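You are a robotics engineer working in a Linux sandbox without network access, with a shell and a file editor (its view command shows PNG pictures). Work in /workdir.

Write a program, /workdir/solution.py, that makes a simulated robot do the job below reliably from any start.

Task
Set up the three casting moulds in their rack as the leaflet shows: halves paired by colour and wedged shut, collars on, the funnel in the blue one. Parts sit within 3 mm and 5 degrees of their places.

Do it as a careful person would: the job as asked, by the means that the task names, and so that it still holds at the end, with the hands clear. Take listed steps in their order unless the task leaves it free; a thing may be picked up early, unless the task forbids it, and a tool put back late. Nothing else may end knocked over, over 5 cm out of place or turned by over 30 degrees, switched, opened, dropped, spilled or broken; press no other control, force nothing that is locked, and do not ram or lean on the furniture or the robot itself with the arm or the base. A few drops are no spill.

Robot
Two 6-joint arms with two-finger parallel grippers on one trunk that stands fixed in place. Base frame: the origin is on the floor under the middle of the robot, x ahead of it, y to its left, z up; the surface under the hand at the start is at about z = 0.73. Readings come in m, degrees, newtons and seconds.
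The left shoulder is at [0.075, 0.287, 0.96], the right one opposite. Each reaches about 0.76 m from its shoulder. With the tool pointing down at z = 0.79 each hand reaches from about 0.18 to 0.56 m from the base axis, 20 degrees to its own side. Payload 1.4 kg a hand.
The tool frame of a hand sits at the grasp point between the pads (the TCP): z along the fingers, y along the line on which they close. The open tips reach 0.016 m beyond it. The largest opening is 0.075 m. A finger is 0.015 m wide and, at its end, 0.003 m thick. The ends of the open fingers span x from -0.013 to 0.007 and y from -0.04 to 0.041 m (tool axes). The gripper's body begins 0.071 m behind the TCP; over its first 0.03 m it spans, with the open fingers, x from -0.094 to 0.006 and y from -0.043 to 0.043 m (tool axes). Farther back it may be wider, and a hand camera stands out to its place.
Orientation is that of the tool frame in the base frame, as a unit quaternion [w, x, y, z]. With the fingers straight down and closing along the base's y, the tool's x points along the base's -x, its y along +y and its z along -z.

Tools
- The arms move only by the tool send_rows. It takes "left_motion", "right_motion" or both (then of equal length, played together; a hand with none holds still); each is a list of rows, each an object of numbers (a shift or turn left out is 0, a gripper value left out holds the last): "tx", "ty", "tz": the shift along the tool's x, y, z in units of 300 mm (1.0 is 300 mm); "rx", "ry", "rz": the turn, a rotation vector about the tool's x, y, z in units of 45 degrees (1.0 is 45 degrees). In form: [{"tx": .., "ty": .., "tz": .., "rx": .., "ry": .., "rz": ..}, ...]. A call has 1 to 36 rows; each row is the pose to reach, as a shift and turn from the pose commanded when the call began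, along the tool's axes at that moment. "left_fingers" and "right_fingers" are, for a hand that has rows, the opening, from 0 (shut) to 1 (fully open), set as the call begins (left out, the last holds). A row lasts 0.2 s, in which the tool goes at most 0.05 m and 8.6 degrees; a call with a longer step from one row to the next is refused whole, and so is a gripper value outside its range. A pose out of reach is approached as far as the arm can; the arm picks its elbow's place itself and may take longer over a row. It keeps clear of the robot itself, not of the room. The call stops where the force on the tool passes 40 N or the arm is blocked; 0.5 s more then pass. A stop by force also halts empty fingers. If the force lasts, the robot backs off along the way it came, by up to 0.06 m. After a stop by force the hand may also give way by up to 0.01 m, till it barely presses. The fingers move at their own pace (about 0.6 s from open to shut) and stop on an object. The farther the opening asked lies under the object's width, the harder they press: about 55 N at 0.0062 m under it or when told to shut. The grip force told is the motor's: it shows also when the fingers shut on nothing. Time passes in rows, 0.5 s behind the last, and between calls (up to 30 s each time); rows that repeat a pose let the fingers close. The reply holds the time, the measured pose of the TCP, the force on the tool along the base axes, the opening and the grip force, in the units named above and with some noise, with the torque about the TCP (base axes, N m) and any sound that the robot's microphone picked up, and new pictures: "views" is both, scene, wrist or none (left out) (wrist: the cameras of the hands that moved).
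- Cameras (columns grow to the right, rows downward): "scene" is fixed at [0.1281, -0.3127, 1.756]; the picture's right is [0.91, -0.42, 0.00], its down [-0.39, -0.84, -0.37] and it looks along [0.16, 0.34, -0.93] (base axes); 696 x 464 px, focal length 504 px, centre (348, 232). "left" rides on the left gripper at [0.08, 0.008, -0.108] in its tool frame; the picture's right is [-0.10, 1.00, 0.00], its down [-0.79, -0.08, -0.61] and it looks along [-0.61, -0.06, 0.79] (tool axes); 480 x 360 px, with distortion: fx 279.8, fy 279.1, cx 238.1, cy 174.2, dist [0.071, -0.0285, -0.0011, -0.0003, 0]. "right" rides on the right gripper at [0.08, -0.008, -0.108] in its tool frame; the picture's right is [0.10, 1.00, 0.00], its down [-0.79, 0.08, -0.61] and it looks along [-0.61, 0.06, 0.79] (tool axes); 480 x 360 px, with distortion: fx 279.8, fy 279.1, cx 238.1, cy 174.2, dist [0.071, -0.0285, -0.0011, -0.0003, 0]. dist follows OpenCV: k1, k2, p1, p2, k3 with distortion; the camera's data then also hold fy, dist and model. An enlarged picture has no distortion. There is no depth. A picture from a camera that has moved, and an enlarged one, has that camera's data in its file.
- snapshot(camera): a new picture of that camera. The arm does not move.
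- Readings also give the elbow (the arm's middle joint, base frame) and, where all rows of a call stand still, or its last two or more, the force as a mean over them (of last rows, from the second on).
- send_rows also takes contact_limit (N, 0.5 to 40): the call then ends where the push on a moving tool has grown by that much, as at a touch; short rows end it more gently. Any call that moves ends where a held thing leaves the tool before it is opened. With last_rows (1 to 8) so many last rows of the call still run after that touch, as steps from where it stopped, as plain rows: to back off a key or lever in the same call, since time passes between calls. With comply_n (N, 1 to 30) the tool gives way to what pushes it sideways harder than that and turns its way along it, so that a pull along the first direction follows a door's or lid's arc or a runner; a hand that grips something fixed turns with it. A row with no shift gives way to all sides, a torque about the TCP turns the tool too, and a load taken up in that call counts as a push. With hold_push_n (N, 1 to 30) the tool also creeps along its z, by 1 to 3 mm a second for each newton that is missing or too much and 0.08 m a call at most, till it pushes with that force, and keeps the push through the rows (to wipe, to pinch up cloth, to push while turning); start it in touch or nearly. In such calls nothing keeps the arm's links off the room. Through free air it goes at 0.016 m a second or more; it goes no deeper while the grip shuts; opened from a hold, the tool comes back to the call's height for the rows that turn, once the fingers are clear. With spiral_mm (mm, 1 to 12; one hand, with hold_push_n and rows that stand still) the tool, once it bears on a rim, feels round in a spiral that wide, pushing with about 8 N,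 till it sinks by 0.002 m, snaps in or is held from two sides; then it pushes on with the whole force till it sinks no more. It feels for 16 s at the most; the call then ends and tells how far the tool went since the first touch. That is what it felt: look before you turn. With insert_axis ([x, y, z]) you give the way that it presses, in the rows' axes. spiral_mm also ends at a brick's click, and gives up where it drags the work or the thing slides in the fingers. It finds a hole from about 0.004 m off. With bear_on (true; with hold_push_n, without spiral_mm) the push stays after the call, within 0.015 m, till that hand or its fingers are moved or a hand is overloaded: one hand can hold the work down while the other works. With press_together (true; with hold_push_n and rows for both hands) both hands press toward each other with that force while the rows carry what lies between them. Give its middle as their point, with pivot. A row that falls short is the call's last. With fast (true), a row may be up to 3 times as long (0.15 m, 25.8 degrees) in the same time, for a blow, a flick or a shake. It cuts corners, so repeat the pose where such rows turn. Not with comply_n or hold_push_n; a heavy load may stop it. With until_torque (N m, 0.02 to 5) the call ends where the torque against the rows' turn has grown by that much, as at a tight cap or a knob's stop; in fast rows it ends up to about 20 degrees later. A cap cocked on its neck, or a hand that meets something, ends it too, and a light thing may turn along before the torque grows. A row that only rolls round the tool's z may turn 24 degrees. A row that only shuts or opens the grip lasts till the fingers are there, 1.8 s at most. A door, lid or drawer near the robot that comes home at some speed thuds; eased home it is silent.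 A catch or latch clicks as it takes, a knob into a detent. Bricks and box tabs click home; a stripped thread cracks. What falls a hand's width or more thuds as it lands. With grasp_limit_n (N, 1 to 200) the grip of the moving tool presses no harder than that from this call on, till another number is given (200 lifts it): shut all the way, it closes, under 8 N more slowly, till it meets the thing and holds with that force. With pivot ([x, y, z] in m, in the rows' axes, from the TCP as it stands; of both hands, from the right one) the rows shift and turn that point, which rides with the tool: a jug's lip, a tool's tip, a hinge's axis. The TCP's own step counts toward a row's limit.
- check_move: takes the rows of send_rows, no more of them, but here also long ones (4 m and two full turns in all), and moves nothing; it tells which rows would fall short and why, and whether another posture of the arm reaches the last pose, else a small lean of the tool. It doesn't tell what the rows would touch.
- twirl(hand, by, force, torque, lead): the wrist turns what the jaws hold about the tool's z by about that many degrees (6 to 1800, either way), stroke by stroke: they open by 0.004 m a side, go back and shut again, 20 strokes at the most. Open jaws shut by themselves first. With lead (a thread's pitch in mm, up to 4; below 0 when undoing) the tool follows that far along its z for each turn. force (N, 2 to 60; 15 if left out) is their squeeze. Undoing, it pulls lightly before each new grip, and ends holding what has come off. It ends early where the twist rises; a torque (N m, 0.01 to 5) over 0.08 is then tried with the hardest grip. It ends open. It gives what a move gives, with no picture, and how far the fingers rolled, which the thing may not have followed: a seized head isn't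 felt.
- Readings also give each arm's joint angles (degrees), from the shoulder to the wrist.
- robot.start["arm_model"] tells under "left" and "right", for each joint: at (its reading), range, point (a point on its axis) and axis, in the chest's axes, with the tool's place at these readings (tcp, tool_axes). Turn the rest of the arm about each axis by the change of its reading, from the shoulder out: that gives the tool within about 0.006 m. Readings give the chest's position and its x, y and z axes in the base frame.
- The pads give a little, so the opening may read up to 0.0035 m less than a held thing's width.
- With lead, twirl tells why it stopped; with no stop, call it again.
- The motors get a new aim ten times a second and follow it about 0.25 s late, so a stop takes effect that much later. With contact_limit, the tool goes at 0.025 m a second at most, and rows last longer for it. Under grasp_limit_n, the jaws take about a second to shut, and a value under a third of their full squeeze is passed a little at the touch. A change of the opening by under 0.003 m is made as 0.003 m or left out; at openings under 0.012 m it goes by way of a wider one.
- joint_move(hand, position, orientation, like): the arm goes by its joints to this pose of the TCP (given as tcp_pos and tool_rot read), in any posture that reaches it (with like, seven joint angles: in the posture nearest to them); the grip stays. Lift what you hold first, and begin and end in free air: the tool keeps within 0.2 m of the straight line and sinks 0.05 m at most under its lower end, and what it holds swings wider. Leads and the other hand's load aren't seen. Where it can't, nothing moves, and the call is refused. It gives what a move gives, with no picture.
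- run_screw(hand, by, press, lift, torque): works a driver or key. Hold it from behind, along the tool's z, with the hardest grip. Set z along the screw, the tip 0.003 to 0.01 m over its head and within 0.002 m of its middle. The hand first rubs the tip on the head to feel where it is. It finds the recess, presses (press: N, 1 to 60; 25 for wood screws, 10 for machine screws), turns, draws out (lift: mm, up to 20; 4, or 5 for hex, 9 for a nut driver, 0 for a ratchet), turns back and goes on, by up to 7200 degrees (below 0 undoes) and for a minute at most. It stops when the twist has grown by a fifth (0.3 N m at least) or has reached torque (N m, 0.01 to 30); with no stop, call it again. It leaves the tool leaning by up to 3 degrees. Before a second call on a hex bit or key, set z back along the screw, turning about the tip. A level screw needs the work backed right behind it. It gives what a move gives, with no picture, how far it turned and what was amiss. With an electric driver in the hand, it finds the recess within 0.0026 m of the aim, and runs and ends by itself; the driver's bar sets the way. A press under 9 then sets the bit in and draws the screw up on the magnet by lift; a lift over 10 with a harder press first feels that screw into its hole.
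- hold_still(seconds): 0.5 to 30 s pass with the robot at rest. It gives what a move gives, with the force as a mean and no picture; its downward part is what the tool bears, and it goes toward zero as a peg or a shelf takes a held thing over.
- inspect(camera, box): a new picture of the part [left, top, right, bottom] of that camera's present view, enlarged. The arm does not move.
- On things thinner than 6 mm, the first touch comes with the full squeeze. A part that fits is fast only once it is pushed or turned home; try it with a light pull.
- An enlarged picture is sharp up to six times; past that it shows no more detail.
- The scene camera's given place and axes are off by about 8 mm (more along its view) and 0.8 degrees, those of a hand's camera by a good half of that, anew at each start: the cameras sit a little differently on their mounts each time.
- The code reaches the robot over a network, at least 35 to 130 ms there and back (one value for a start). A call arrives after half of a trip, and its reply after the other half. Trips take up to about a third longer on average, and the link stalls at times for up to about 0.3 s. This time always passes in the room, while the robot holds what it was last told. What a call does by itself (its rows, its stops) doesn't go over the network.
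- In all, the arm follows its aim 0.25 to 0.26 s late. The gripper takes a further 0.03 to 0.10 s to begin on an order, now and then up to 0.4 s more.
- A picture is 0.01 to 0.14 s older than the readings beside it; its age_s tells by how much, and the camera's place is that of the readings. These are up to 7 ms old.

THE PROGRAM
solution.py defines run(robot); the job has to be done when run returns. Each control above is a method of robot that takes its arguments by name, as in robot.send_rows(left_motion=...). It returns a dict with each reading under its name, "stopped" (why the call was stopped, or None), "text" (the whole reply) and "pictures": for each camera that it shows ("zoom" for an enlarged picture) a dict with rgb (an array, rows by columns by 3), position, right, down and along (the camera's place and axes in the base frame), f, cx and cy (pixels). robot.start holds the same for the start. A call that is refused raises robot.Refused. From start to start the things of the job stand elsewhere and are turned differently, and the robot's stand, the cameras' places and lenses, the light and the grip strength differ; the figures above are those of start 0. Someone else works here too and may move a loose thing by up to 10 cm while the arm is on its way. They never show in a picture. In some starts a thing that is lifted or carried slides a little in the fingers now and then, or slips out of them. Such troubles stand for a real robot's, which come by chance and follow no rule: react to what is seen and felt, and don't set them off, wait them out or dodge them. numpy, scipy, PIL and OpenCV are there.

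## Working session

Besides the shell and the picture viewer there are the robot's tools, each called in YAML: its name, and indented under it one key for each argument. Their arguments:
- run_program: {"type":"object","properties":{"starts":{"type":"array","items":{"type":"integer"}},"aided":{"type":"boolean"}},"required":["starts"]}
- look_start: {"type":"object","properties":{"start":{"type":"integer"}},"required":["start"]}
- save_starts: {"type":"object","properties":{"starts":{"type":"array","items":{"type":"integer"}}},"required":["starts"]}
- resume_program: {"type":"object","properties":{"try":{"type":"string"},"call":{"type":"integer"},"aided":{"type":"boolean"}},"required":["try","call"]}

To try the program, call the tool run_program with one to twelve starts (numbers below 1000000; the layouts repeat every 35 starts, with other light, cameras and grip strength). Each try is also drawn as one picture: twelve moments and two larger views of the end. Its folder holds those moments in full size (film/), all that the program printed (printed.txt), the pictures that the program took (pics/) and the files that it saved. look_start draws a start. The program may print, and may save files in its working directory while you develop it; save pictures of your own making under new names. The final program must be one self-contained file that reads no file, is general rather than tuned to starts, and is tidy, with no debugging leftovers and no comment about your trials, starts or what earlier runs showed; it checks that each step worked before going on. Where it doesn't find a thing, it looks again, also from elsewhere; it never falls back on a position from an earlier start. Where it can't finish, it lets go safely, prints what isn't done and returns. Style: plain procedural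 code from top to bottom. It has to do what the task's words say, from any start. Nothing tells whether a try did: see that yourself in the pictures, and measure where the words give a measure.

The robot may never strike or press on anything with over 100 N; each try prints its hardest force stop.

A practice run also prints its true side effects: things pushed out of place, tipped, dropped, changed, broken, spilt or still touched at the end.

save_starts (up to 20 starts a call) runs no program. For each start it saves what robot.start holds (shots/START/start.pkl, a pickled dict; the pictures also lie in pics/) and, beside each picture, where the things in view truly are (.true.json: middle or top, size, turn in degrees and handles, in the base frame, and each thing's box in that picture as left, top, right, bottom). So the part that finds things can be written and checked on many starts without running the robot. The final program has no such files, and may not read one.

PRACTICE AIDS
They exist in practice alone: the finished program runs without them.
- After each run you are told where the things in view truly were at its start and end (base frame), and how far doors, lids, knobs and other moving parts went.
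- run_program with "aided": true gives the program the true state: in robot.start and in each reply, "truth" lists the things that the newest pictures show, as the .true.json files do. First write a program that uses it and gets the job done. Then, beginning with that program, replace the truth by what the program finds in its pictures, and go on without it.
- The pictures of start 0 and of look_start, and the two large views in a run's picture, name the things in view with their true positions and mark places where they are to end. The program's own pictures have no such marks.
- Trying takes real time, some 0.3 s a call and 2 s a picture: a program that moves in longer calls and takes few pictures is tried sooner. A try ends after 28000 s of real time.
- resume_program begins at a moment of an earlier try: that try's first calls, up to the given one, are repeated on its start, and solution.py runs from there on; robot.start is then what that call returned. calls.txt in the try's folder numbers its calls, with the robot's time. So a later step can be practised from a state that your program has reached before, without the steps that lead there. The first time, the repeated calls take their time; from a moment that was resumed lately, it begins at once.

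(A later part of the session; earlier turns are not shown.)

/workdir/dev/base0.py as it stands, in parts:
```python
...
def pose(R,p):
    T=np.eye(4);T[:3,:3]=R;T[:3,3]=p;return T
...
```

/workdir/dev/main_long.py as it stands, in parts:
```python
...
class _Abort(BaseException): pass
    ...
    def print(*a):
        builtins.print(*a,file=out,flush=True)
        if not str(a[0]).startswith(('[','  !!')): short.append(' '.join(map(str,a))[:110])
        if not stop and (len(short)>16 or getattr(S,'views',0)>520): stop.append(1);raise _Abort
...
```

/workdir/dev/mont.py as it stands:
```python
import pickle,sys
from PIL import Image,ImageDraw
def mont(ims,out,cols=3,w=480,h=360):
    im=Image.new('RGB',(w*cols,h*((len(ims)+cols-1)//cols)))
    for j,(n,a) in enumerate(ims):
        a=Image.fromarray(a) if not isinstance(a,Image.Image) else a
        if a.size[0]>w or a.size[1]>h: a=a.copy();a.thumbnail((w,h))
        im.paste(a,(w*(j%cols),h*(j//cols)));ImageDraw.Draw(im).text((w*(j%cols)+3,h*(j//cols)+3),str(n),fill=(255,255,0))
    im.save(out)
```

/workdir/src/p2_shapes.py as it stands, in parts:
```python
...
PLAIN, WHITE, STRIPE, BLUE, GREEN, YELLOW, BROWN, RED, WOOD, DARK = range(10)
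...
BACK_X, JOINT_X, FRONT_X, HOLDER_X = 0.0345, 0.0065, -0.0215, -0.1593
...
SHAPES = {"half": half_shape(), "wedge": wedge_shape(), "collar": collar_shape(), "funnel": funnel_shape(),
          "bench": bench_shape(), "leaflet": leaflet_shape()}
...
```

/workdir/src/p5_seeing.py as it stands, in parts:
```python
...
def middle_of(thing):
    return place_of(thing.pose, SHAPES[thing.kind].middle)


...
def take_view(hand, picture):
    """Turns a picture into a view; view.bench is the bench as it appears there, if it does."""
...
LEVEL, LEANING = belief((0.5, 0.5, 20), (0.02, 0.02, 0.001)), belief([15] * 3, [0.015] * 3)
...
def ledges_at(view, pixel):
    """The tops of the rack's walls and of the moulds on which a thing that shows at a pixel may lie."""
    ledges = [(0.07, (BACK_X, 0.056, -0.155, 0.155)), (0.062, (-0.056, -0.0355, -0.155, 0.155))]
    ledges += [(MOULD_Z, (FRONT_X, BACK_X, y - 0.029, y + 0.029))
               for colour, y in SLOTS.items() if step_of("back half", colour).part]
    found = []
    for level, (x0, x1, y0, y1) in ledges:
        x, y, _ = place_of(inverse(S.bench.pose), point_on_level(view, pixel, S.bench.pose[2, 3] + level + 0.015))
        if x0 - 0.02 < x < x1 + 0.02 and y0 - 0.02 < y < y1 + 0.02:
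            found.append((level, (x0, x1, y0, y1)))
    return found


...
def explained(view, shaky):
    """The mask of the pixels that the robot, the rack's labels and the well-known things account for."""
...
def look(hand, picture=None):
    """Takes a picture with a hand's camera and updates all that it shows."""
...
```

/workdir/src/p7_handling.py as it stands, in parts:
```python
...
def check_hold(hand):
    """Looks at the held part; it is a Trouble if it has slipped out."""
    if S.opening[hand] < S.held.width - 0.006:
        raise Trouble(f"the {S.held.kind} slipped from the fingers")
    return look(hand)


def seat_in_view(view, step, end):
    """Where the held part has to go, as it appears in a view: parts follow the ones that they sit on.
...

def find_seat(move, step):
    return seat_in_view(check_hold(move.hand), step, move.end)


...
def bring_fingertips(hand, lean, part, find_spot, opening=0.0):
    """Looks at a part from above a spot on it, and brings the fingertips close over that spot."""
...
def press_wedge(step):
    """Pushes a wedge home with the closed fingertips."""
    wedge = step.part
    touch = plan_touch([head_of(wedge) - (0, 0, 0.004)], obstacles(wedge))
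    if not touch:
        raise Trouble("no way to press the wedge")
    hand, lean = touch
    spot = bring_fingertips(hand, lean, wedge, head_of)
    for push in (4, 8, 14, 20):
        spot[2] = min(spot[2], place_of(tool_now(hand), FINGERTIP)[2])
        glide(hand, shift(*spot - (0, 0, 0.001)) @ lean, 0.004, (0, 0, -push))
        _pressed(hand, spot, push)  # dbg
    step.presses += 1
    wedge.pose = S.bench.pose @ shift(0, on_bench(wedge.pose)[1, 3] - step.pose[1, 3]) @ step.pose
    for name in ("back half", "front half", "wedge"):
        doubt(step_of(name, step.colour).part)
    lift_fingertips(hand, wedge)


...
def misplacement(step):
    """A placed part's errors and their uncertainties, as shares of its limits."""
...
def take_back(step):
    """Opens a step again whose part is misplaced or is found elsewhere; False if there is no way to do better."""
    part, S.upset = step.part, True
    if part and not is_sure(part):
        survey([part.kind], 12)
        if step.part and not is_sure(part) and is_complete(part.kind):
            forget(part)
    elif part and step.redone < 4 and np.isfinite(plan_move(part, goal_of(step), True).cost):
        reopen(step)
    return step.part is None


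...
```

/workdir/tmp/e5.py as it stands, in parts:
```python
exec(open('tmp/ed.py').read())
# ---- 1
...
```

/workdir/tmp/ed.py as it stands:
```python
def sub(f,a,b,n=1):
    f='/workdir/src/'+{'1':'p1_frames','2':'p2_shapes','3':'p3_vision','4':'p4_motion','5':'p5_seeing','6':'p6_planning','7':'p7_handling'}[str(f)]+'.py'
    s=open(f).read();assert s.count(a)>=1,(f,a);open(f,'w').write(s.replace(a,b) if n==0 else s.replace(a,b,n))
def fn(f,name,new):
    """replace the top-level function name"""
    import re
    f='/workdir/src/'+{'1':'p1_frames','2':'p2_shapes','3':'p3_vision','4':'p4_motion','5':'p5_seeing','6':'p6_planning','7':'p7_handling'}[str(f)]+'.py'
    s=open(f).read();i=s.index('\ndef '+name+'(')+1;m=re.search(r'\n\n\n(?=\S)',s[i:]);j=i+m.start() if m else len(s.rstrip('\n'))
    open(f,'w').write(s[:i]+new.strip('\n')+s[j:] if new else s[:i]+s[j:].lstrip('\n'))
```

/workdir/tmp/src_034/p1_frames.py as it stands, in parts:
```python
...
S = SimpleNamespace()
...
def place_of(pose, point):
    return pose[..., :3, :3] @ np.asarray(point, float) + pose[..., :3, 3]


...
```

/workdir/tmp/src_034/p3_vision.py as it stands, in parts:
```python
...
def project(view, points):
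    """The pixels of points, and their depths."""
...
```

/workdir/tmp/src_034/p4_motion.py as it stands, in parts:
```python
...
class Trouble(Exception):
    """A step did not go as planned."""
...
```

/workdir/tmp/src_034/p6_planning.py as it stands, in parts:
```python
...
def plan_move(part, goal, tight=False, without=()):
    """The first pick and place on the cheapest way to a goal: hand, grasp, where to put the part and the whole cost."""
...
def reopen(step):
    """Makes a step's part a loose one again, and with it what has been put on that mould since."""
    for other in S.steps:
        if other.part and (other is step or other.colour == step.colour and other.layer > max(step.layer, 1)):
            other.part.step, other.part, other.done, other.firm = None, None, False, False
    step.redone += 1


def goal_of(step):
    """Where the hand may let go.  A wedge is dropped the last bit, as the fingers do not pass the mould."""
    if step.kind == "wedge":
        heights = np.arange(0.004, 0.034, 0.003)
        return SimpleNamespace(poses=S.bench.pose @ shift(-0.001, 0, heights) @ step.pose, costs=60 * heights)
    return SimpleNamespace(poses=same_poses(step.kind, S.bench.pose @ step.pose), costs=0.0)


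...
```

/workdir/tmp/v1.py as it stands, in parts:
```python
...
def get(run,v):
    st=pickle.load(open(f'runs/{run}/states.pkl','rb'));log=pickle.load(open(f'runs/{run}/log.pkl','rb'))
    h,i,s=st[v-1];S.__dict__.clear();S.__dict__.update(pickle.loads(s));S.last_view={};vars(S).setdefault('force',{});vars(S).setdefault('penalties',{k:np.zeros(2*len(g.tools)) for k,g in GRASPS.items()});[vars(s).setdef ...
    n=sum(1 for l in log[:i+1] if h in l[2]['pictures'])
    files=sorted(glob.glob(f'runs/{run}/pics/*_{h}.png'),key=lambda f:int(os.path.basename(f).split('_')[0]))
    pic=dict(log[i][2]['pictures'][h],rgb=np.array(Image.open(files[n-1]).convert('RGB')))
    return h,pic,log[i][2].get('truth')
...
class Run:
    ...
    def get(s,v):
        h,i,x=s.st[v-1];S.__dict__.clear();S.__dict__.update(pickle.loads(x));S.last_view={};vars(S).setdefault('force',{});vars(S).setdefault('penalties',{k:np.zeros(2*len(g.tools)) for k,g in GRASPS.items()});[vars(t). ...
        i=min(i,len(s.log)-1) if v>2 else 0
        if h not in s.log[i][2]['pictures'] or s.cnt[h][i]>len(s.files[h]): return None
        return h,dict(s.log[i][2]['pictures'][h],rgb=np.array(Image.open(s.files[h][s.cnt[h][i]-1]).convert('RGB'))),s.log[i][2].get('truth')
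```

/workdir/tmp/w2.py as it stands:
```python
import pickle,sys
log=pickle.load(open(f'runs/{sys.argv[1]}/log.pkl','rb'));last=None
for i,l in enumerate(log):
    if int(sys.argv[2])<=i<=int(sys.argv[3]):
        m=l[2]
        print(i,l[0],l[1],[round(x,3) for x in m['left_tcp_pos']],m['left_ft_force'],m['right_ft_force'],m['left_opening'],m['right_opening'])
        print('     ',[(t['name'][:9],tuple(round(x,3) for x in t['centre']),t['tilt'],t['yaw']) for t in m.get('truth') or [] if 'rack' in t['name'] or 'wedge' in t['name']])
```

```bash
cd /workdir && sed -i "s/        m=l\[2\]/        m=l[2]\n        if 'left_tcp_pos' not in m: continue/" tmp/w2.py && python tmp/w2.py 037_start179 446 456 | cut -c1-260; grep -l "wedge of the .* not in its place" runs/0*/printed.txt runs/0*/dbg.txt 2>/dev/null
```

```text
446 send_rows {} [0.43, 0.284, 0.815] [-2.7, -0.4, 1.5] [-0.3, 0.2, -0.1] 0.0559 0.0749
      [('wooden we', (0.438, 0.282, 0.798), 1, -90.0), ('wooden we', (0.325, 0.441, 0.009), 90, -93.0), ('wooden we', (0.438, 0.379, 0.801), 0, -90.0), ('casting r', (0.469, 0.28, 0.777), 0, -90.0)]
447 send_rows {} [0.43, 0.284, 0.815] [-2.6, -0.1, 1.2] [0.9, -0.2, 1.1] 0.0559 0.0749
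      [('wooden we', (0.438, 0.282, 0.798), 1, -90.0), ('wooden we', (0.325, 0.441, 0.009), 90, -93.0), ('wooden we', (0.438, 0.379, 0.801), 0, -90.0), ('casting r', (0.469, 0.28, 0.777), 0, -90.0)]
448 send_rows {'left_fingers': 0.0, 'grasp_limit_n': 30} [0.432, 0.283, 0.816] [-1.5, -0.6, 2.0] [0.3, -0.8, -0.3] 0.0391 0.0749
      [('wooden we', (0.438, 0.282, 0.798), 1, -90.0), ('wooden we', (0.325, 0.441, 0.009), 90, -93.0), ('wooden we', (0.438, 0.379, 0.801), 0, -90.0), ('casting r', (0.469, 0.28, 0.777), 0, -90.0)]
449 send_rows {} [0.432, 0.283, 0.816] [-1.1, 0.0, 2.1] [0.4, 0.7, 0.0] 0.0391 0.0749
      [('wooden we', (0.438, 0.282, 0.798), 1, -90.0), ('wooden we', (0.325, 0.441, 0.009), 90, -93.0), ('wooden we', (0.438, 0.379, 0.801), 0, -90.0), ('casting r', (0.469, 0.28, 0.777), 0, -90.0)]
450 send_rows {} [0.399, 0.284, 0.825] [1.5, 0.4, -12.7] [1.0, 0.1, -0.3] 0.0391 0.0749
      [('wooden we', (0.404, 0.284, 0.802), 3, -90.0), ('wooden we', (0.325, 0.441, 0.009), 90, -93.0), ('wooden we', (0.405, 0.38, 0.804), 2, -90.0), ('casting r', (0.434, 0.281, 0.779), 2, -90.0)]
451 send_rows {'left_fingers': 0.6013333333333334} [0.4, 0.284, 0.835] [-5.5, 0.3, -2.7] [1.6, 0.0, -0.6] 0.0452 0.0749
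      [('wooden we', (0.402, 0.284, 0.799), 1, -90.0), ('wooden we', (0.325, 0.441, 0.009), 90, -93.0), ('wooden we', (0.403, 0.38, 0.801), 0, -90.0), ('casting r', (0.433, 0.281, 0.777), 0, -90.0)]
452 send_rows {} [0.4, 0.284, 0.835] [-5.2, -0.1, -3.4] [1.0, 0.0, 0.8] 0.0452 0.0749
      [('wooden we', (0.402, 0.284, 0.799), 1, -90.0), ('wooden we', (0.325, 0.441, 0.009), 90, -93.0), ('wooden we', (0.403, 0.38, 0.801), 0, -90.0), ('casting r', (0.433, 0.281, 0.777), 0, -90.0)]
453 send_rows {'left_fingers': 0.0} [0.4, 0.284, 0.836] [-6.9, 0.2, 0.0] [-0.3, -0.6, 0.8] 0.0388 0.0749
      [('wooden we', (0.402, 0.284, 0.799), 1, -90.0), ('wooden we', (0.325, 0.441, 0.009), 90, -93.0), ('wooden we', (0.403, 0.38, 0.801), 0, -90.0), ('casting r', (0.433, 0.281, 0.777), 0, -90.0)]
454 send_rows {} [0.4, 0.284, 0.836] [-6.1, 0.6, 0.0] [0.9, -0.1, -0.2] 0.0388 0.0749
      [('wooden we', (0.402, 0.284, 0.799), 1, -90.0), ('wooden we', (0.325, 0.441, 0.009), 90, -93.0), ('wooden we', (0.403, 0.38, 0.801), 0, -90.0), ('casting r', (0.433, 0.281, 0.777), 0, -90.0)]
455 hold_still {'seconds': 1.0} [0.4, 0.284, 0.836] [-5.7, 0.2, -0.8] [0.9, -0.6, -0.7] 0.0388 0.0749
      [('wooden we', (0.402, 0.284, 0.799), 1, -90.0), ('wooden we', (0.325, 0.441, 0.009), 90, -93.0), ('wooden we', (0.403, 0.38, 0.801), 0, -90.0), ('casting r', (0.433, 0.281, 0.777), 0, -90.0)]
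456 send_rows {} [0.399, 0.284, 0.886] [0.0, -0.2, -2.0] [0.6, -0.7, 0.0] 0.0391 0.0749
      [('wooden we', (0.402, 0.284, 0.849), 1, -90.0), ('wooden we', (0.325, 0.441, 0.009), 90, -93.0), ('wooden we', (0.403, 0.38, 0.801), 0, -90.0), ('casting r', (0.433, 0.281, 0.777), 0, -90.0)]
runs/021_start1/printed.txt
runs/027_start88/printed.txt
runs/033_start154/printed.txt
runs/034_start147/printed.txt
runs/015_start0/dbg.txt
runs/016_start10/dbg.txt
runs/016_start6/dbg.txt
runs/016_start8/dbg.txt
runs/021_start1/dbg.txt
runs/027_start88/dbg.txt
runs/037_start179/dbg.txt
runs/037_start195/dbg.txt
runs/037_start202/dbg.txt
```

```bash
cd /workdir && cp -r src tmp/src_037 && cat > tmp/e1.py <<'E'
exec(open('tmp/ed.py').read())
sub(5,'''    """The tops of the rack's walls and of the moulds on which a thing that shows at a pixel may lie."""
    ledges = [(0.07, (BACK_X, 0.056, -0.155, 0.155)), (0.062, (-0.056, -0.0355, -0.155, 0.155))]
''','''    """The tops of the rack's walls, the rails and the moulds on which a thing that shows at a pixel may lie."""
    ledges = [(0.07, (BACK_X, 0.056, -0.155, 0.155)), (0.062, (-0.056, -0.0355, -0.155, 0.155)),
              (0.024, (-0.18, -0.14, -0.11, 0.11))]
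''')
sub(7,'''def find_seat(move, step):
    return seat_in_view(check_hold(move.hand), step, move.end)
''','''def check_base(step):
    """It is a Trouble if a part that a step builds on has turned out to be elsewhere."""
    for other in S.steps:
        if other.colour == step.colour and other.layer < step.layer and other.part is None:
            raise Trouble(f"the {other.name} is not in its place")


def find_seat(move, step):
    view = check_hold(move.hand)
    if step:
        check_base(step)
    return seat_in_view(view, step, move.end)
''')
sub(7,'''    spot = bring_fingertips(hand, lean, wedge, head_of)
''','''    spot = bring_fingertips(hand, lean, wedge, head_of)
    check_base(step)
''')
sub(7,'''    """Opens a step again whose part is misplaced or is found elsewhere; False if there is no way to do better."""
''','''    """Opens a step again whose part is misplaced or is found elsewhere; False if there is no way to do better.
    A pull on a wedge that has been pressed home may drag the rack along, so that is risked only if it is far off."""
''')
sub(7,'''    elif part and step.redone < 4 and np.isfinite(plan_move(part, goal_of(step), True).cost):
        reopen(step)
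''','''    elif part and step.redone < 4 and (not step.presses or misplacement(step)[0].max() > 1.5):
        if np.isfinite(plan_move(part, goal_of(step), True).cost):
            reopen(step)
''')
E
python tmp/e1.py && cat dev/lib.py | head -20; cat tmp/l1.py; cat runs/033_start154/printed.txt runs/034_start147/printed.txt; grep -B8 -A3 "wedge of the .* not in its place" runs/037_start195/dbg.txt runs/037_start202/dbg.txt runs/027_start88/dbg.txt| cut -c1-170
```

```text
import pickle,json,sys,time,glob,os
from PIL import Image,ImageDraw
for _f in sorted(glob.glob('/workdir/src/p*.py')): exec(compile(open(_f).read(),_f,'exec'))
exec(open('/workdir/dev/mont.py').read())
np.set_printoptions(precision=4,suppress=True,linewidth=200)
def start(s): return pickle.load(open(f'/workdir/shots/{s}/start.pkl','rb'))
def truth_of(s):
    t={}
    for c in ('scene','left','right'):
        for x in json.load(open(f'/workdir/shots/{s%35}/pics/000_{c}.true.json'))['things']: t[(x['name'],tuple(x['centre']))]=x
    return list(t.values())
def pic_pose(p):
    T=shift(*p['position']);T[:3,:3]=Rotation.from_matrix(np.c_[p['right'],p['down'],p['along']]).as_matrix();return T
def overlay(view,items,sc=2,crop=None):
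    im=cv2.resize((255*(np.clip(view.smooth,0,255)/255)**.75).astype(np.uint8),None,fx=sc,fy=sc,interpolation=cv2.INTER_CUBIC)
    for k,(form,pose) in enumerate(items):
        for u in edges_in_view(view,form,pose,view.blockers).pixels:
            cv2.circle(im,(int((u[0]+.5)*sc*8-4),int((u[1]+.5)*sc*8-4)),8,[(255,0,255),(0,255,255),(255,0,0)][k%3],-1,cv2.LINE_AA,3)
    if crop: im=im[crop[1]*sc:crop[3]*sc,crop[0]*sc:crop[2]*sc]
    return im
# offline views of the lost wedge of 034_start169
exec(open('dev/lib.py').read())
st=start(169)
class Rb: start=st;log=[]
def fresh():
    S.__dict__.clear();start_state(Rb)
def tool_of(r,h):
    w,x,y,z=r[h+'_tool_rot'];T=shift(*r[h+'_tcp_pos']);T[:3,:3]=Rotation.from_quat([x,y,z,w]).as_matrix();return T
M={h:inverse(tool_of(st,h))@pic_pose(st['pictures'][h]) for h in SIDE}
FS=sorted([f for f in glob.glob('runs/034_start169/pics/*_*.png') if 'scene' not in f],key=lambda f:int(os.path.basename(f).split('_')[0]))
num=lambda f:int(os.path.basename(f).split('_')[0])
def pic(f):
    h='left' if 'left' in f else 'right';j=json.load(open(f[:-4]+'.json'));j['rgb']=np.array(Image.open(f).convert('RGB'))
    S.read[h]=joints_for(h,pic_pose(j)@inverse(M[h]));S.opening[h]=OPEN;return h,j
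def inject():
    S.parts=[]
    for s in S.steps[:8]:
        p=new_part(s.kind,SimpleNamespace(pose=S.bench.pose@s.pose,information=np.eye(6)*1e7),LEVEL)
        p.misses,p.seen_in,p.step,p.fit=0,-1,s,NO_FIT;p.merits[1:]=-99;p.votes[s.colour]=99
        s.part,s.done,s.good,s.presses,s.firm=p,True,True,1,s.colour!=YELLOW;S.parts.append(p)
def prepare():
    fresh()
    if os.path.exists('tmp/l1.pkl'):
        S.__dict__.update(pickle.load(open('tmp/l1.pkl','rb')))
    else:
        for f in FS[:14]: look(*pic(f))
        pickle.dump({k:getattr(S,k) for k in 'mount mount_support offset sightings bench leaflet'.split()},open('tmp/l1.pkl','wb'))
    inject();S.upset=True
if 'l1' in sys.argv[0]:
    prepare();print(S.bench.pose[:3,3],S.mount_support)
    _sp=search_part
    def search_part(view,kind,pixel,blockers,grounds):
        t=time.time();r=_sp(view,kind,pixel,blockers,grounds);f=r[0]
        if kind=='wedge' and f.count and length(place_of(f.pose,SHAPES[kind].middle)-(0.307,0.253,0.783))<.05:
            print('   ',kind,'LEVEL' if r[1] is LEVEL else 'lean','score %.2f weak %.2f share %.2f n %d'%(f.score,f.weakest,f.share,f.count),(place_of(f.pose,SHAPES[kind].middle)*1e3).round(),f.pose[2,:3].round(2),'%.1fs'%(time.time()-t))
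        return r
    for f in FS:
        if num(f) in (672,676,682,684,687,694,704,711,731,750,757,774,780,783,793,795):
            S.lost='wedge'
            print(os.path.basename(f));look(*pic(f))
            for p in S.parts:
                if p.kind=='wedge' and not p.step and p.seen_in==S.views: print('  =>',(middle_of(p)*1e3).round(1),p.pose[2,:3].round(2),p.pose[0,:3].round(2),len(p.eyes),p.merits.round(),is_sure(p))
wedge of the blue mould: not in its place
collar of the yellow mould: no way to take a collar
All three moulds are set up.
wedge of the yellow mould: not in its place
All three moulds are set up.
runs/037_start195/dbg.txt-[460 v138]   pick 0.0 UNSEEN (0.6 0.1 0.0) 0.3deg gap 11.0
runs/037_start195/dbg.txt-[465 v138]   grip 39.4 of 40.0, 31N res (-1.1 0.4 0.2)
runs/037_start195/dbg.txt-[473 v141]   lined 0.3deg (-0.6 -0.6 -0.9) res (0.6 0.0 0.8) held 0.88 n72 bench
runs/037_start195/dbg.txt-[476 v142]   lowered 0.5deg (-0.3 -0.6 1.7) res (-0.6 0.3 -0.4) F [-2.0, 1.3, 0.8] held 0.86
runs/037_start195/dbg.txt-[481 v143]   CHECK wedge y (-0.2 1.9 2.9) (-2.6 -0.2 0.0) e0.85 u0.79 s0.53 n57 TRUE (-0.5 2.0 1.0) 4
runs/037_start195/dbg.txt-[483 v144]   CHECK wedge y (-0.2 1.9 2.9) (-2.6 -0.2 0.0) e0.85 u0.79 UNSEEN m0 TRUE (-0.5 2.0 1.0) 4
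runs/037_start195/dbg.txt-[485 v145]   CHECK wedge y (0.2 1.8 0.9) (-3.6 0.1 -0.0) e0.83 u0.53 s0.91 n12 TRUE (-0.5 2.0 1.0) 4
runs/037_start195/dbg.txt-[487 v146]   CHECK wedge y (-0.4 2.3 1.5) (-3.1 0.1 -0.0) e1.06 u0.44 s0.72 n84 TRUE (-0.5 2.0 1.0) 4
runs/037_start195/dbg.txt:wedge of the yellow mould: not in its place
runs/037_start195/dbg.txt-[487 v146] wedge yellow right VIA (14.8 -69.1 105.0) cost 7.3 from (-22.0 -99.5 24.5) w40 tilt 24>66
runs/037_start195/dbg.txt-[490 v147]   pick 0.035 seen 0.43 (0.2 0.5 0.1) 1.4deg gap 3.4
runs/037_start195/dbg.txt-[493 v148]   pick 0.0 seen 0.37 (0.3 0.9 0.5) 0.6deg gap 3.1
--
runs/037_start202/dbg.txt-[450 v136]   pick 0.0 seen 0.79 (0.0 -0.3 1.6) 0.5deg gap 17.3
runs/037_start202/dbg.txt-[454 v136]   grip 39.4 of 40.0, 26N res (-0.8 0.6 0.3)
runs/037_start202/dbg.txt-[462 v139]   lined 0.2deg (0.0 -0.5 1.2) res (-0.3 -0.5 -1.2) held 0.81 n74 bench
runs/037_start202/dbg.txt-[465 v140]   lowered 0.5deg (-0.7 0.5 -0.5) res (1.2 -1.0 0.7) F [0.9, 0.3, 1.5] held 0.89
runs/037_start202/dbg.txt-[470 v141]   CHECK wedge y (-0.3 -2.3 4.4) (2.8 -0.1 -0.0) e1.03 u0.79 s0.63 n44 TRUE (-0.5 -1.0 3.0) 5
runs/037_start202/dbg.txt-[472 v142]   CHECK wedge y (-0.1 -2.4 4.0) (3.2 -0.0 0.0) e1.10 u0.76 s0.57 n31 TRUE (-0.5 -1.0 3.0) 5
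runs/037_start202/dbg.txt-[474 v143]   CHECK wedge y (-0.4 -2.2 4.0) (4.2 -0.0 0.3) e1.01 u0.55 s0.63 n64 TRUE (-0.5 -1.0 3.0) 5
runs/037_start202/dbg.txt-[476 v144]   CHECK wedge y (-0.4 -2.2 4.0) (4.2 -0.0 0.3) e1.01 u0.55 UNSEEN m0 TRUE (-0.5 -1.0 3.0) 5
runs/037_start202/dbg.txt:wedge of the yellow mould: not in its place
runs/037_start202/dbg.txt-[476 v144] wedge yellow left VIA (22.5 72.3 105.0) cost 21.5 from (-21.8 -99.6 27.1) w40~ tilt 13>78
runs/037_start202/dbg.txt-[478 v145]   pick 0.035 seen 0.86 (1.1 -1.6 2.8) 1.1deg gap 1.4
runs/037_start202/dbg.txt-[481 v146]   pick 0.0 UNSEEN (-0.4 0.1 0.3) 0.4deg gap -0.2
--
runs/027_start88/dbg.txt-[533 v170]   lowered 1.3deg (-3.7 -2.6 -6.4) res (3.0 -0.1 6.5) F [0.8, 0.4, 3.8] held 0.85
runs/027_start88/dbg.txt-[536 v171]   lined 0.4deg (-0.1 -1.4 -1.1) res (0.2 0.3 1.4) held 0.83 n46 bench
runs/027_start88/dbg.txt-[538 v172]   lined 0.4deg (0.3 0.2 -0.2) res (0.5 -0.8 0.4) held 0.83 n46 bench
runs/027_start88/dbg.txt-[542 v173]   lowered 0.3deg (-1.0 -1.6 -5.1) res (1.6 0.4 5.9) F [-0.1, -0.1, 3.9] held 0.93
runs/027_start88/dbg.txt-[544 v174]   lowered 0.4deg (-2.9 -0.1 -4.4) res (1.4 -0.0 -0.6) F [1.9, 1.4, -1.3] held 0.92
runs/027_start88/dbg.txt-[549 v175]   CHECK wedge y (5.4 -0.4 3.1) (-13.9 -0.4 179.5) e29.91 u0.41 s0.99 n58 TRUE (5.0 -0.4 1.0) 9
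runs/027_start88/dbg.txt-[551 v176]   CHECK wedge y (4.9 -0.5 3.0) (-13.6 -0.8 179.5) e29.91 u0.34 s0.82 n48 TRUE (5.0 -0.4 1.0) 9
runs/027_start88/dbg.txt-[553 v177]   CHECK wedge y (5.0 -0.6 3.0) (-13.7 -0.7 179.5) e29.91 u0.32 s0.58 n53 TRUE (5.0 -0.4 1.0) 9
runs/027_start88/dbg.txt:wedge of the yellow mould: not in its place
runs/027_start88/dbg.txt-[561 v181] wedge yellow right final cost 4.6 from (-29.2 -100.6 25.0) w40 tilt 3>6
runs/027_start88/dbg.txt-[563 v182]   pick 0.035 UNSEEN (0.0 -0.0 0.0) 0.0deg gap 6.6
runs/027_start88/dbg.txt-[566 v183]   pick 0.0 UNSEEN (-0.0 -0.0 -0.0) 0.0deg gap 6.6
```

```bash
cd /workdir && cat > tmp/w4.py <<'E'
exec(open('tmp/v1.py').read())
R=Run('037_start186')
for lost in (None,'wedge'):
  for v in list(range(106,112))+list(range(114,140,2)):
    g=R.get(v)
    if not g: continue
    S.lost=lost;S.upset=True
    S.parts=[p for p in S.parts if p.step or p.kind!='wedge']
    t=time.time();view=look(g[0],g[1])
    print(lost,v,g[0],'%.1fs'%(time.time()-t),[((middle_of(p)*1e3).round(),p.pose[2,:3].round(2),round(p.fit.score,2)) for p in S.parts if p.kind=='wedge' and not p.step])
E
python tmp/w4.py
```

```text
None 106 left 5.6s []
None 107 left 0.3s []
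None 108 left 3.0s []
None 109 left 1.9s []
None 110 left 2.6s []
None 111 left 2.1s []
None 114 right 1.0s []
None 116 right 4.1s []
None 118 right 0.9s []
None 120 right 1.0s []
None 122 left 1.3s []
None 124 right 3.4s []
None 126 left 4.4s []
None 128 left 5.3s []
None 130 left 1.2s []
None 132 left 0.4s []
None 134 left 0.7s []
None 136 left 4.6s []
None 138 right 4.3s []
wedge 106 left 9.3s []
wedge 107 left 0.6s []
wedge 108 left 8.5s [(array([229., 230., 798.]), array([-0.02, -0.9 , -0.43]), np.float64(0.73))]
wedge 109 left 1.8s []
wedge 110 left 3.4s []
wedge 111 left 1.9s []
wedge 114 right 1.8s []
wedge 116 right 10.6s []
wedge 118 right 1.1s []
wedge 120 right 2.6s []
wedge 122 left 1.7s []
wedge 124 right 5.5s []
wedge 126 left 8.5s []
wedge 128 left 10.5s []
wedge 130 left 1.3s []
wedge 132 left 0.4s []
wedge 134 left 0.8s []
wedge 136 left 9.7s []
wedge 138 right 11.2s []
```

```bash
cd /workdir && cat > tmp/w5.py <<'E'
exec(open('tmp/v1.py').read())
R=Run('037_start186')
_sp=search_part
def search_part(view,kind,pixel,blockers,grounds):
    r=_sp(view,kind,pixel,blockers,grounds);f=r[0]
    print('   ',kind,np.round(pixel),grounds[0][0],'LEVEL' if r[1] is LEVEL else 'lean','score %.2f weak %.2f share %.2f n %d'%(f.score,f.weakest,f.share,f.count),*(((place_of(f.pose,SHAPES[kind].middle)*1e3).round(),f.pose[2,:3].round(2)) if f.count else ()))
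    return r
ims=[]
for v in (106,107,108):
    g=R.get(v)
    S.lost='wedge';S.upset=True
    S.parts=[p for p in S.parts if p.step or p.kind!='wedge']
    print(v);view=look(g[0],g[1])
    k=explained(view,[]);im=view.smooth.astype(np.uint8).copy();im[k]//=3;m=view.colours[BROWN]>.6;im[m]=(im[m]*.5+(0,120,0)).astype(np.uint8)
    ims.append((str(v),im));print(S.bench.pose[:3,3])
mont(ims,'tmp/a.png',3)
E
python tmp/w5.py
```

```text
106
    wedge [226. 166.] 0.02 lean score 0.67 weak 0.21 share 0.83 n 40 [194. 154. 760.] [ 0.12 -0.99 -0.  ]
    wedge [226. 166.] 0.024 lean score 0.57 weak 0.34 share 0.97 n 117 [194. 186. 792.] [ 0.03 -0.98 -0.22]
    collar [469.  70.] 0.02 LEVEL score 0.22 weak 0.07 share 0.35 n 36 [518.  31. 741.] [-0. -0.  1.]
    collar [469.  70.] 0.07 LEVEL score 0.18 weak 0.04 share 0.35 n 36 [461. 124. 823.] [-0.  0.  1.]
    collar [469.  70.] 0.105 LEVEL score 0.19 weak 0.15 share 0.37 n 38 [424. 124. 858.] [-0.  0.  1.]
    half [469.  70.] 0.02 LEVEL score 0.08 weak 0.15 share 0.48 n 30 [424.  95. 783.] [0. 0. 1.]
    half [469.  70.] 0.07 LEVEL score 0.22 weak 0.20 share 0.73 n 41 [391. 135. 839.] [ 0. -1.  0.]
    half [469.  70.] 0.105 LEVEL score 0.38 weak 0.31 share 0.34 n 54 [410. 106. 859.] [-1.  0. -0.]
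    collar [271.  31.] 0.02 LEVEL score 0.34 weak 0.38 share 0.18 n 20 [338. 248. 760.] [-1. -0.  0.]
    collar [271.  31.] 0.062 LEVEL score 0.16 weak 0.34 share 1.00 n 80 [328. 262. 816.] [0. 0. 1.]
    half [271.  31.] 0.02 LEVEL score 0.23 weak 0.17 share 0.12 n 20 [361. 226. 774.] [ 1. -0. -0.]
    half [271.  31.] 0.062 LEVEL score 0.16 weak 0.17 share 0.86 n 103 [344. 256. 831.] [-0.  1.  0.]
    collar [439.  10.] 0.02 LEVEL score 0.18 weak 0.18 share 0.31 n 33 [465. 146. 760.] [-1.  0.  0.]
    collar [439.  10.] 0.07 LEVEL score 0.23 weak 0.24 share 0.35 n 39 [417. 188. 830.] [-1.  0.  0.]
    collar [439.  10.] 0.105 LEVEL score 0.21 weak 0.08 share 0.41 n 40 [427. 199. 858.] [0. 0. 1.]
    half [439.  10.] 0.02 LEVEL score 0.40 weak 0.09 share 0.22 n 35 [472. 150. 769.] [0. 1. 0.]
    half [439.  10.] 0.07 LEVEL score 0.62 weak 0.00 share 0.11 n 21 [410. 209. 824.] [-1.  0. -0.]
    half [439.  10.] 0.105 LEVEL score 0.30 weak 0.31 share 0.47 n 74 [383. 231. 859.] [-1.  0. -0.]
[0.375  0.1163 0.7404]
107
[0.375  0.1163 0.7404]
108
    wedge [187. 188.] 0.02 lean score 0.64 weak 0.42 share 0.68 n 57 [213. 210. 773.] [-0.06  0.92  0.38]
    wedge [187. 188.] 0.024 lean score 0.68 weak 0.46 share 0.45 n 53 [194. 190. 805.] [-0.14  0.26 -0.95]
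    wedge [191. 157.] 0.02 lean score 0.73 weak 0.40 share 1.00 n 45 [220. 209. 774.] [ 0.07  0.9  -0.43]
    wedge [191. 157.] 0.024 lean score 0.73 weak 0.47 share 1.00 n 45 [229. 230. 798.] [-0.02 -0.9  -0.43]
    collar [462. 154.] 0.02 LEVEL score 0.14 weak 0.03 share 0.55 n 34 [499. 206. 760.] [-1. -0.  0.]
    collar [462. 154.] 0.07 LEVEL score 0.34 weak 0.28 share 0.56 n 62 [448. 244. 824.] [ 0. -0. -1.]
    half [462. 154.] 0.02 LEVEL score 0.42 weak 0.33 share 0.44 n 58 [491. 198. 769.] [ 0. -1. -0.]
    half [462. 154.] 0.07 LEVEL score 0.30 weak 0.18 share 0.35 n 48 [410. 279. 840.] [ 0. -1.  0.]
[0.375  0.1163 0.7405]
```

View /workdir/tmp/a.png

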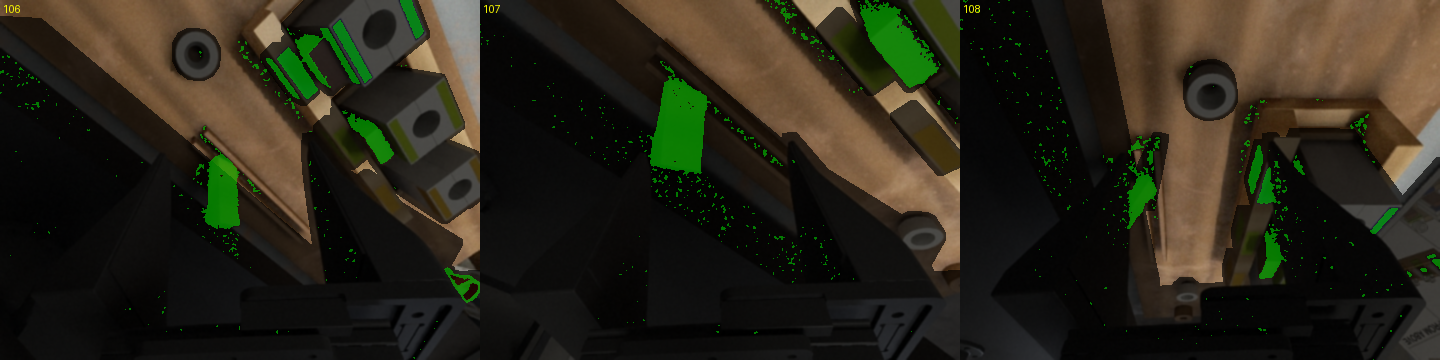

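```bash
cd /workdir && cat > tmp/w6.py <<'E'
exec(open('tmp/v1.py').read())
R=Run('037_start186')
ims=[]
for v in (106,107,108,109,126,128):
    g=R.get(v)
    view=take_view(g[0],g[1]);im=(255*(np.clip(view.smooth,0,255)/255)**.5).astype(np.uint8).copy()
    for (x,z),c in (((.163,.865),(255,0,0)),((.15,.893),(0,255,0)),((.14,.885),(0,255,255)),((.155,.835),(255,255,0)),((.16,.742),(255,0,255))):
        p,d=project(view,np.array([(x,y,z) for y in np.arange(-.4,.4,.006)]))
        for u,k in zip(p,d):
            if k>.03 and abs(u).max()<1000: cv2.circle(im,(int(u[0]),int(u[1])),1,c,-1)
    ims.append((str(v),im));print(v,view.camera[:3,3])
mont(ims,'tmp/a.png',3)
E
python tmp/w6.py; sed -n 1,247p src/p3_vision.py
```

```text
106 [0.2783 0.319  1.0564]
107 [0.3299 0.2114 1.0064]
108 [0.2558 0.4061 0.9712]
109 [0.3865 0.2693 1.0146]
126 [0.2286 0.2159 1.1108]
128 [0.1012 0.4917 1.0398]


# ---------------------------------------------------------------- pictures

NO_FIT = SimpleNamespace(score=0.0, support=0.0, weakest=0.0, tint=0.0, share=0.0, count=0)


def colour_maps(rgb):
    """How well each pixel fits each colour, from 0 to 1."""
    red, green, blue = np.moveaxis(np.log(rgb + 8), -1, 0)
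    a, b, value = red - green, blue - green, rgb.max(-1)
    maps = np.zeros((10,) + value.shape, np.float32)
    strong = ramp(-b - a, 0.4, 0.7)
    maps[BLUE] = ramp(b, 0.25, 0.45)
    maps[GREEN] = strong * ramp(a, 0.12, 0.02)
    maps[YELLOW] = strong - maps[GREEN]
    maps[STRIPE] = maps[BLUE] + strong
    reddish = ramp(a + 0.6 * b, 0.14, 0.24)
    maps[RED] = reddish * np.maximum(ramp(a, 0.7, 0.9), ramp(a + 1.6 * b, 0.1, 0.25))
    maps[BROWN] = reddish * ramp(a, 1.15, 0.95)
    neutral = ramp(np.hypot(a - 0.03, b + 0.04), 0.3, 0.14)
    maps[WHITE] = neutral * ramp(value, 30, 70)
    maps[DARK] = neutral * ramp(value, 100, 50)
    maps[WOOD] = ramp(a - b, 0.15, 0.35) * (1 - strong) * (1 - reddish)
    return maps


def make_view(picture, camera, blockers=()):
    smooth = cv2.GaussianBlur(picture["rgb"].astype(np.float32), (0, 0), 0.7)
    return SimpleNamespace(camera=camera, blockers=list(blockers), smooth=smooth, colours=colour_maps(smooth),
                           focal=np.array([picture["f"], picture.get("fy", picture["f"])]),
                           centre=np.array([picture["cx"], picture["cy"]]) - 0.5,
                           dist=np.array(picture.get("dist", np.zeros(5)), float),
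                           size=np.array(smooth.shape[1::-1]), features=None)


def project(view, points):
    """The pixels of points, and their depths."""
    local = (points - view.camera[..., None, :3, 3]) @ view.camera[..., :3, :3]
    depth = np.maximum(local[..., 2], 1e-3)
    x, y = local[..., 0] / depth, local[..., 1] / depth
    k1, k2, p1, p2, _ = view.dist
    r = np.minimum(x * x + y * y, 1.3)
    gain = 1 + k1 * r + k2 * r * r
    bent = [x * gain + 2 * p1 * x * y + p2 * (r + 2 * x * x), y * gain + p1 * (r + 2 * y * y) + 2 * p2 * x * y]
    return np.stack(bent, -1) * view.focal + view.centre, depth


def in_frame(view, pixels, border=4):
    return ((pixels > border) & (pixels < view.size - 1 - border)).all(-1)


def point_on_level(view, pixel, z):
    """Where the ray through a pixel comes down to the height z."""
    flat = (np.asarray(pixel, float) - view.centre) / view.focal
    flat = cv2.undistortPoints(flat.reshape(1, 1, 2), np.eye(3), view.dist).ravel()
    ray = view.camera[:3, :3] @ np.r_[flat, 1]
    return view.camera[:3, 3] + ray * (z - view.camera[2, 3]) / min(ray[2], -0.05)


def hidden(solids, points, eye):
    """For each point, whether one of the solids lies between it and the eye."""
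    if not solids:
        return np.zeros(len(points), bool)
    planes = np.vstack([body.planes for body in solids])
    firsts = np.cumsum([0] + [len(body.planes) for body in solids[:-1]])
    outside = points @ planes[:, :3].T + planes[:, 3] + 0.0004
    rate = (eye - points) @ planes[:, :3].T + 1e-12
    enter = np.maximum.reduceat(np.where(rate < 0, -outside / rate, 0), firsts, 1)
    leave = np.minimum.reduceat(np.where(rate > 0, -outside / rate, 1), firsts, 1)
    return (np.maximum(enter, 0) < np.minimum(leave, 1)).any(1)


def in_the_way(view, solids, form, pose):
    """Those solids that lie near the line of sight to a shape."""
    eye, middle = view.camera[:3, 3], place_of(pose, form.middle)
    size, sight = length(form.corners - form.middle).max(), middle - eye
    near = []
    for body in solids:
        share = np.clip((body.middle - eye) @ sight / (sight @ sight), 0, 1)
        if length(eye + share * sight - body.middle) < body.radius + size:
            near.append(body)
    return near


def edges_in_view(view, form, pose, blockers):
    """The edge points of a shape that show: places, pixels, left normals and the colours on both sides."""
    eye = place_of(inverse(pose), view.camera[:3, 3])
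    edges = form.edges
    sight = unit(eye - edges[:, :3])
    left, right = (edges[:, 6:9] * sight).sum(1), (edges[:, 9:12] * sight).sum(1)
    clear = (np.maximum(left, right) > 0.12) & (np.minimum(abs(left), abs(right)) > 0.06)
    shows = np.choose(edges[:, 14].astype(int), [clear, left * right < 0, left > 0.6])
    if len(form.solids) > 1:
        shows[shows] = ~hidden(form.solids, edges[shows, :3], eye)
    edges, faces = edges[shows], np.c_[left, right][shows] > 0
    points = transform(pose, edges[:, :3])
    pixels = project(view, points)[0]
    keep = in_frame(view, pixels)
    keep[keep] = ~hidden(blockers, points[keep], view.camera[:3, 3])
    edges, faces, points, pixels = edges[keep], faces[keep], points[keep], pixels[keep]
    along = unit(project(view, points + edges[:, 3:6] @ pose[:3, :3].T * 1e-4)[0] - pixels)
    colours = edges[:, 12:14].astype(int)
    own = faces & (colours != PLAIN)
    colours = np.where(own, colours, colours[:, ::-1])
    signs = np.where(own, 1.0, -0.5) * (colours != PLAIN)
    return SimpleNamespace(points=points, pixels=pixels, normals=along[:, ::-1] * (1, -1), colours=colours, signs=signs,
                           share=len(points) / max(1, shows.sum()))


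def colour_at(view, colours, pixels):
    spots = np.clip(np.rint(pixels).astype(int), 0, view.size - 1)
    return view.colours[colours, spots[..., 1], spots[..., 0]]


def match_edges(view, seen, reach):
    """For each edge point, the offset along its normal to the likeliest edge, and that edge's strength."""
    offsets = np.arange(-reach - 2, reach + 3)
    lines = seen.pixels[:, None] + offsets[:, None] * seen.normals[:, None]
    along = seen.normals[:, None, ::-1] * (1, -1)
    profile = sum(cv2.remap(view.smooth, (lines + step * along).astype(np.float32), None, cv2.INTER_LINEAR,
                            borderMode=cv2.BORDER_REPLICATE) for step in (-1.5, 0, 1.5)) / 3
    slope = length(profile[:, 2:] - profile[:, :-2]) / 2
    before, peak, after = slope[:, :-2], slope[:, 1:-1], slope[:, 2:]
    strength = ramp(peak / (profile[:, 2:-2].mean(-1) + 40), 0.012, 0.07) * ((peak >= before) & (peak > after))
    fitting = (colour_at(view, seen.colours[:, :1], lines[:, 4:]) * seen.signs[:, :1]
               + colour_at(view, seen.colours[:, 1:], lines[:, :-4]) * seen.signs[:, 1:])
    merit = np.sqrt(strength) * (1.1 + fitting) * np.exp(-0.7 * (offsets[2:-2] / reach) ** 2)
    best = np.arange(len(merit)), merit.argmax(1)
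    fine = 0.5 * (before[best] - after[best]) / np.minimum(before[best] - 2 * peak[best] + after[best], -1e-6)
    return offsets[2:-2][best[1]] + np.clip(fine, -1, 1), strength[best]


def tint_of(view, seen):
    """How well the picture has the colours of a shape beside its edges."""
    sides = seen.pixels[:, None] + seen.normals[:, None] * np.array([[2.0], [-2.0]])
    groups = {colour: sides[(seen.signs > 0) & (seen.colours == colour)] for colour in np.unique(seen.colours)}
    tints = [colour_at(view, colour, pixels).mean() for colour, pixels in groups.items() if len(pixels) > 5]
    return np.mean(tints) if tints else 0.0


def belief(angles, shifts, frame=np.eye(4)):
    """Information matrix for a pose that is known to within these degrees and metres along a frame's axes."""
    axes = np.kron(np.eye(2), frame[:3, :3])
    return axes @ np.diag(1 / np.r_[np.radians(angles), shifts] ** 2) @ axes.T


def fit_shape(view, form, pose, prior, blockers=(), reaches=(8, 5, 3, 2, 2), expected=None):
    """Moves a shape until its edges lie on those of the picture; prior ties it to the expected pose.
    support is the share of its edges that the picture backs, weakest the least such share in any direction."""
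    expected = pose if expected is None else expected
    blockers = in_the_way(view, view.blockers + list(blockers), form, pose)
    for reach in reaches:
        seen = edges_in_view(view, form, pose, blockers)
        if len(seen.points) < 12:
            return NO_FIT
        offsets, strength = match_edges(view, seen, reach)
        middle = place_of(pose, form.middle)
        local = transform(inverse(view.camera), seen.points)
        scaled = seen.normals * view.focal / local[:, 2:]
        slope = np.c_[scaled, -(scaled * local[:, :2]).sum(1) / local[:, 2]] @ view.camera[:3, :3].T
        jacobian = np.c_[np.cross(seen.points - middle, slope), slope]
        drift = change_between(expected, pose, form.middle)
        step, noise = np.zeros(6), max(1.0, reach / 2)
        for spread in (1.0, 0.5, 0.3, 0.3, 0.3):
            weight = np.sqrt(strength) / (1 + ((offsets - jacobian @ step) / (spread * reach)) ** 2) ** 2 / noise ** 2
            information = (jacobian.T * weight) @ jacobian
            step = np.linalg.solve(information + prior, (jacobian.T * weight) @ offsets - prior @ drift)
        pose = nudged(pose, form.middle, step)
    backing = np.sqrt(strength) * np.exp(-((offsets - jacobian @ step) / 0.9) ** 2)
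    facing = (seen.normals @ turn("z", np.arange(0, 180, 15))[:, :2, 0].T) ** 4
    support, weakest = backing.mean(), (backing @ facing / (facing.sum(0) + 0.5)).min()
    tint = tint_of(view, seen)
    return SimpleNamespace(pose=pose, score=support * min(1.0, 0.25 + tint), support=support, weakest=weakest,
                           tint=tint, share=seen.share, count=len(seen.points), information=information, seen=seen)


def evidence(fit):
    """Ranks rival fits: of two equally good ones, the one that explains more edges wins."""
    return (fit.score - 0.4) * fit.count if fit.count else -99.0


def best_of(fits):
    return max(fits, key=evidence, default=NO_FIT)


def feature_maps(view):
    """The colour maps followed by maps of edges in eight directions, all widened for a coarse search."""
    if view.features is None:
        light = view.smooth.mean(-1) + 40
        dx, dy = (cv2.Sobel(view.smooth, -1, i, 1 - i, scale=0.125) for i in (1, 0))
        xx, xy, yy = (dx * dx).sum(-1), (dx * dy).sum(-1), (dy * dy).sum(-1)
        strength = ramp(np.sqrt(xx + yy) / light, 0.02, 0.09)
        direction = np.arctan2(2 * xy, xx - yy)
        edges = [strength * ramp(np.cos(direction - k * np.pi / 4), 0.3, 0.85) for k in range(8)]
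        edges = [cv2.dilate(layer.astype(np.float32), np.ones((2, 2)), anchor=(0, 0)) for layer in edges]
        layers = [cv2.GaussianBlur(layer, (0, 0), 1.2) for layer in list(view.colours) + edges]
        view.features = np.pad(np.stack(layers), ((0, 0), (64, 64), (64, 64)))
    return view.features


def slide_shape(view, form, poses, reach, blockers=(), stride=3, least_share=0.2):
    """Slides each pose over the picture by up to reach pixels; gives merits and poses, the best first."""
    features = feature_maps(view)
    _, rows, columns = features.shape
    steps = np.arange(-(min(reach, 57) // stride), min(reach, 57) // stride + 1) * stride
    slides = np.stack(np.meshgrid(steps, steps), -1).reshape(-1, 2).astype(int)
    blockers, found = in_the_way(view, view.blockers + list(blockers), form, poses[0]), []
    for pose in poses:
        seen = edges_in_view(view, form, pose, blockers)
        if len(seen.points) < 15 or seen.share < least_share:
            continue
        some = np.linspace(0, len(seen.points) - 1, min(len(seen.points), len(form.edges) // 6 + 20)).astype(int)
        pixels, normals = seen.pixels[some], seen.normals[some]
        direction = np.rint(np.arctan2(normals[:, 1], normals[:, 0]) * 8 / np.pi).astype(int) % 8
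        layers = np.r_[10 + direction, seen.colours[some].T.ravel()]
        signs = seen.signs[some].T.ravel()
        weights = np.r_[np.ones(len(some)), 0.5 * signs] / (len(some) + 0.5 * signs[signs > 0].sum() + 6)
        spots = np.rint(np.r_[pixels, pixels + 2.5 * normals, pixels - 2.5 * normals]).astype(int) + 64
        index = (layers * rows + spots[:, 1]) * columns + spots[:, 0]
        merits = weights @ features.ravel()[index[:, None] + slides @ (1, columns)]
        depth = project(view, seen.points)[1].mean()
        move = view.camera[:3, :2] @ (slides[merits.argmax()] / view.focal * depth)
        found.append((merits.max(), shift(*move) @ pose))
    return sorted(found, key=lambda item: -item[0])


def blobs(mask, smallest):
    """Middle and area of each patch of a mask, the largest first."""
    count, _, stats, middles = cv2.connectedComponentsWithStats(mask.astype(np.uint8))
    patches = [(middles[i], stats[i, 4]) for i in range(1, count) if stats[i, 4] >= smallest]
    return sorted(patches, key=lambda item: -item[1])


def outline_mask(view, solids, grow):
    mask = np.zeros(view.size[::-1], np.uint8)
    for body in solids:
        pixels, depth = project(view, body.corners)
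        if (depth > 0.01).sum() > 2:
            cv2.fillConvexPoly(mask, cv2.convexHull(np.clip(pixels[depth > 0.01], -3000, 3000).astype(np.int32)), 1)
    return cv2.dilate(mask, np.ones((2 * grow + 1, 2 * grow + 1))) > 0


def find_shape(view, form, poses, reach, prior, blockers=(), tries=3, expected=None):
    """The best fit that comes of sliding these poses over the picture."""
    starts = slide_shape(view, form, poses, reach, blockers)[:tries]
    return best_of(fit_shape(view, form, pose, prior, blockers, expected=expected) for _, pose in starts)
```

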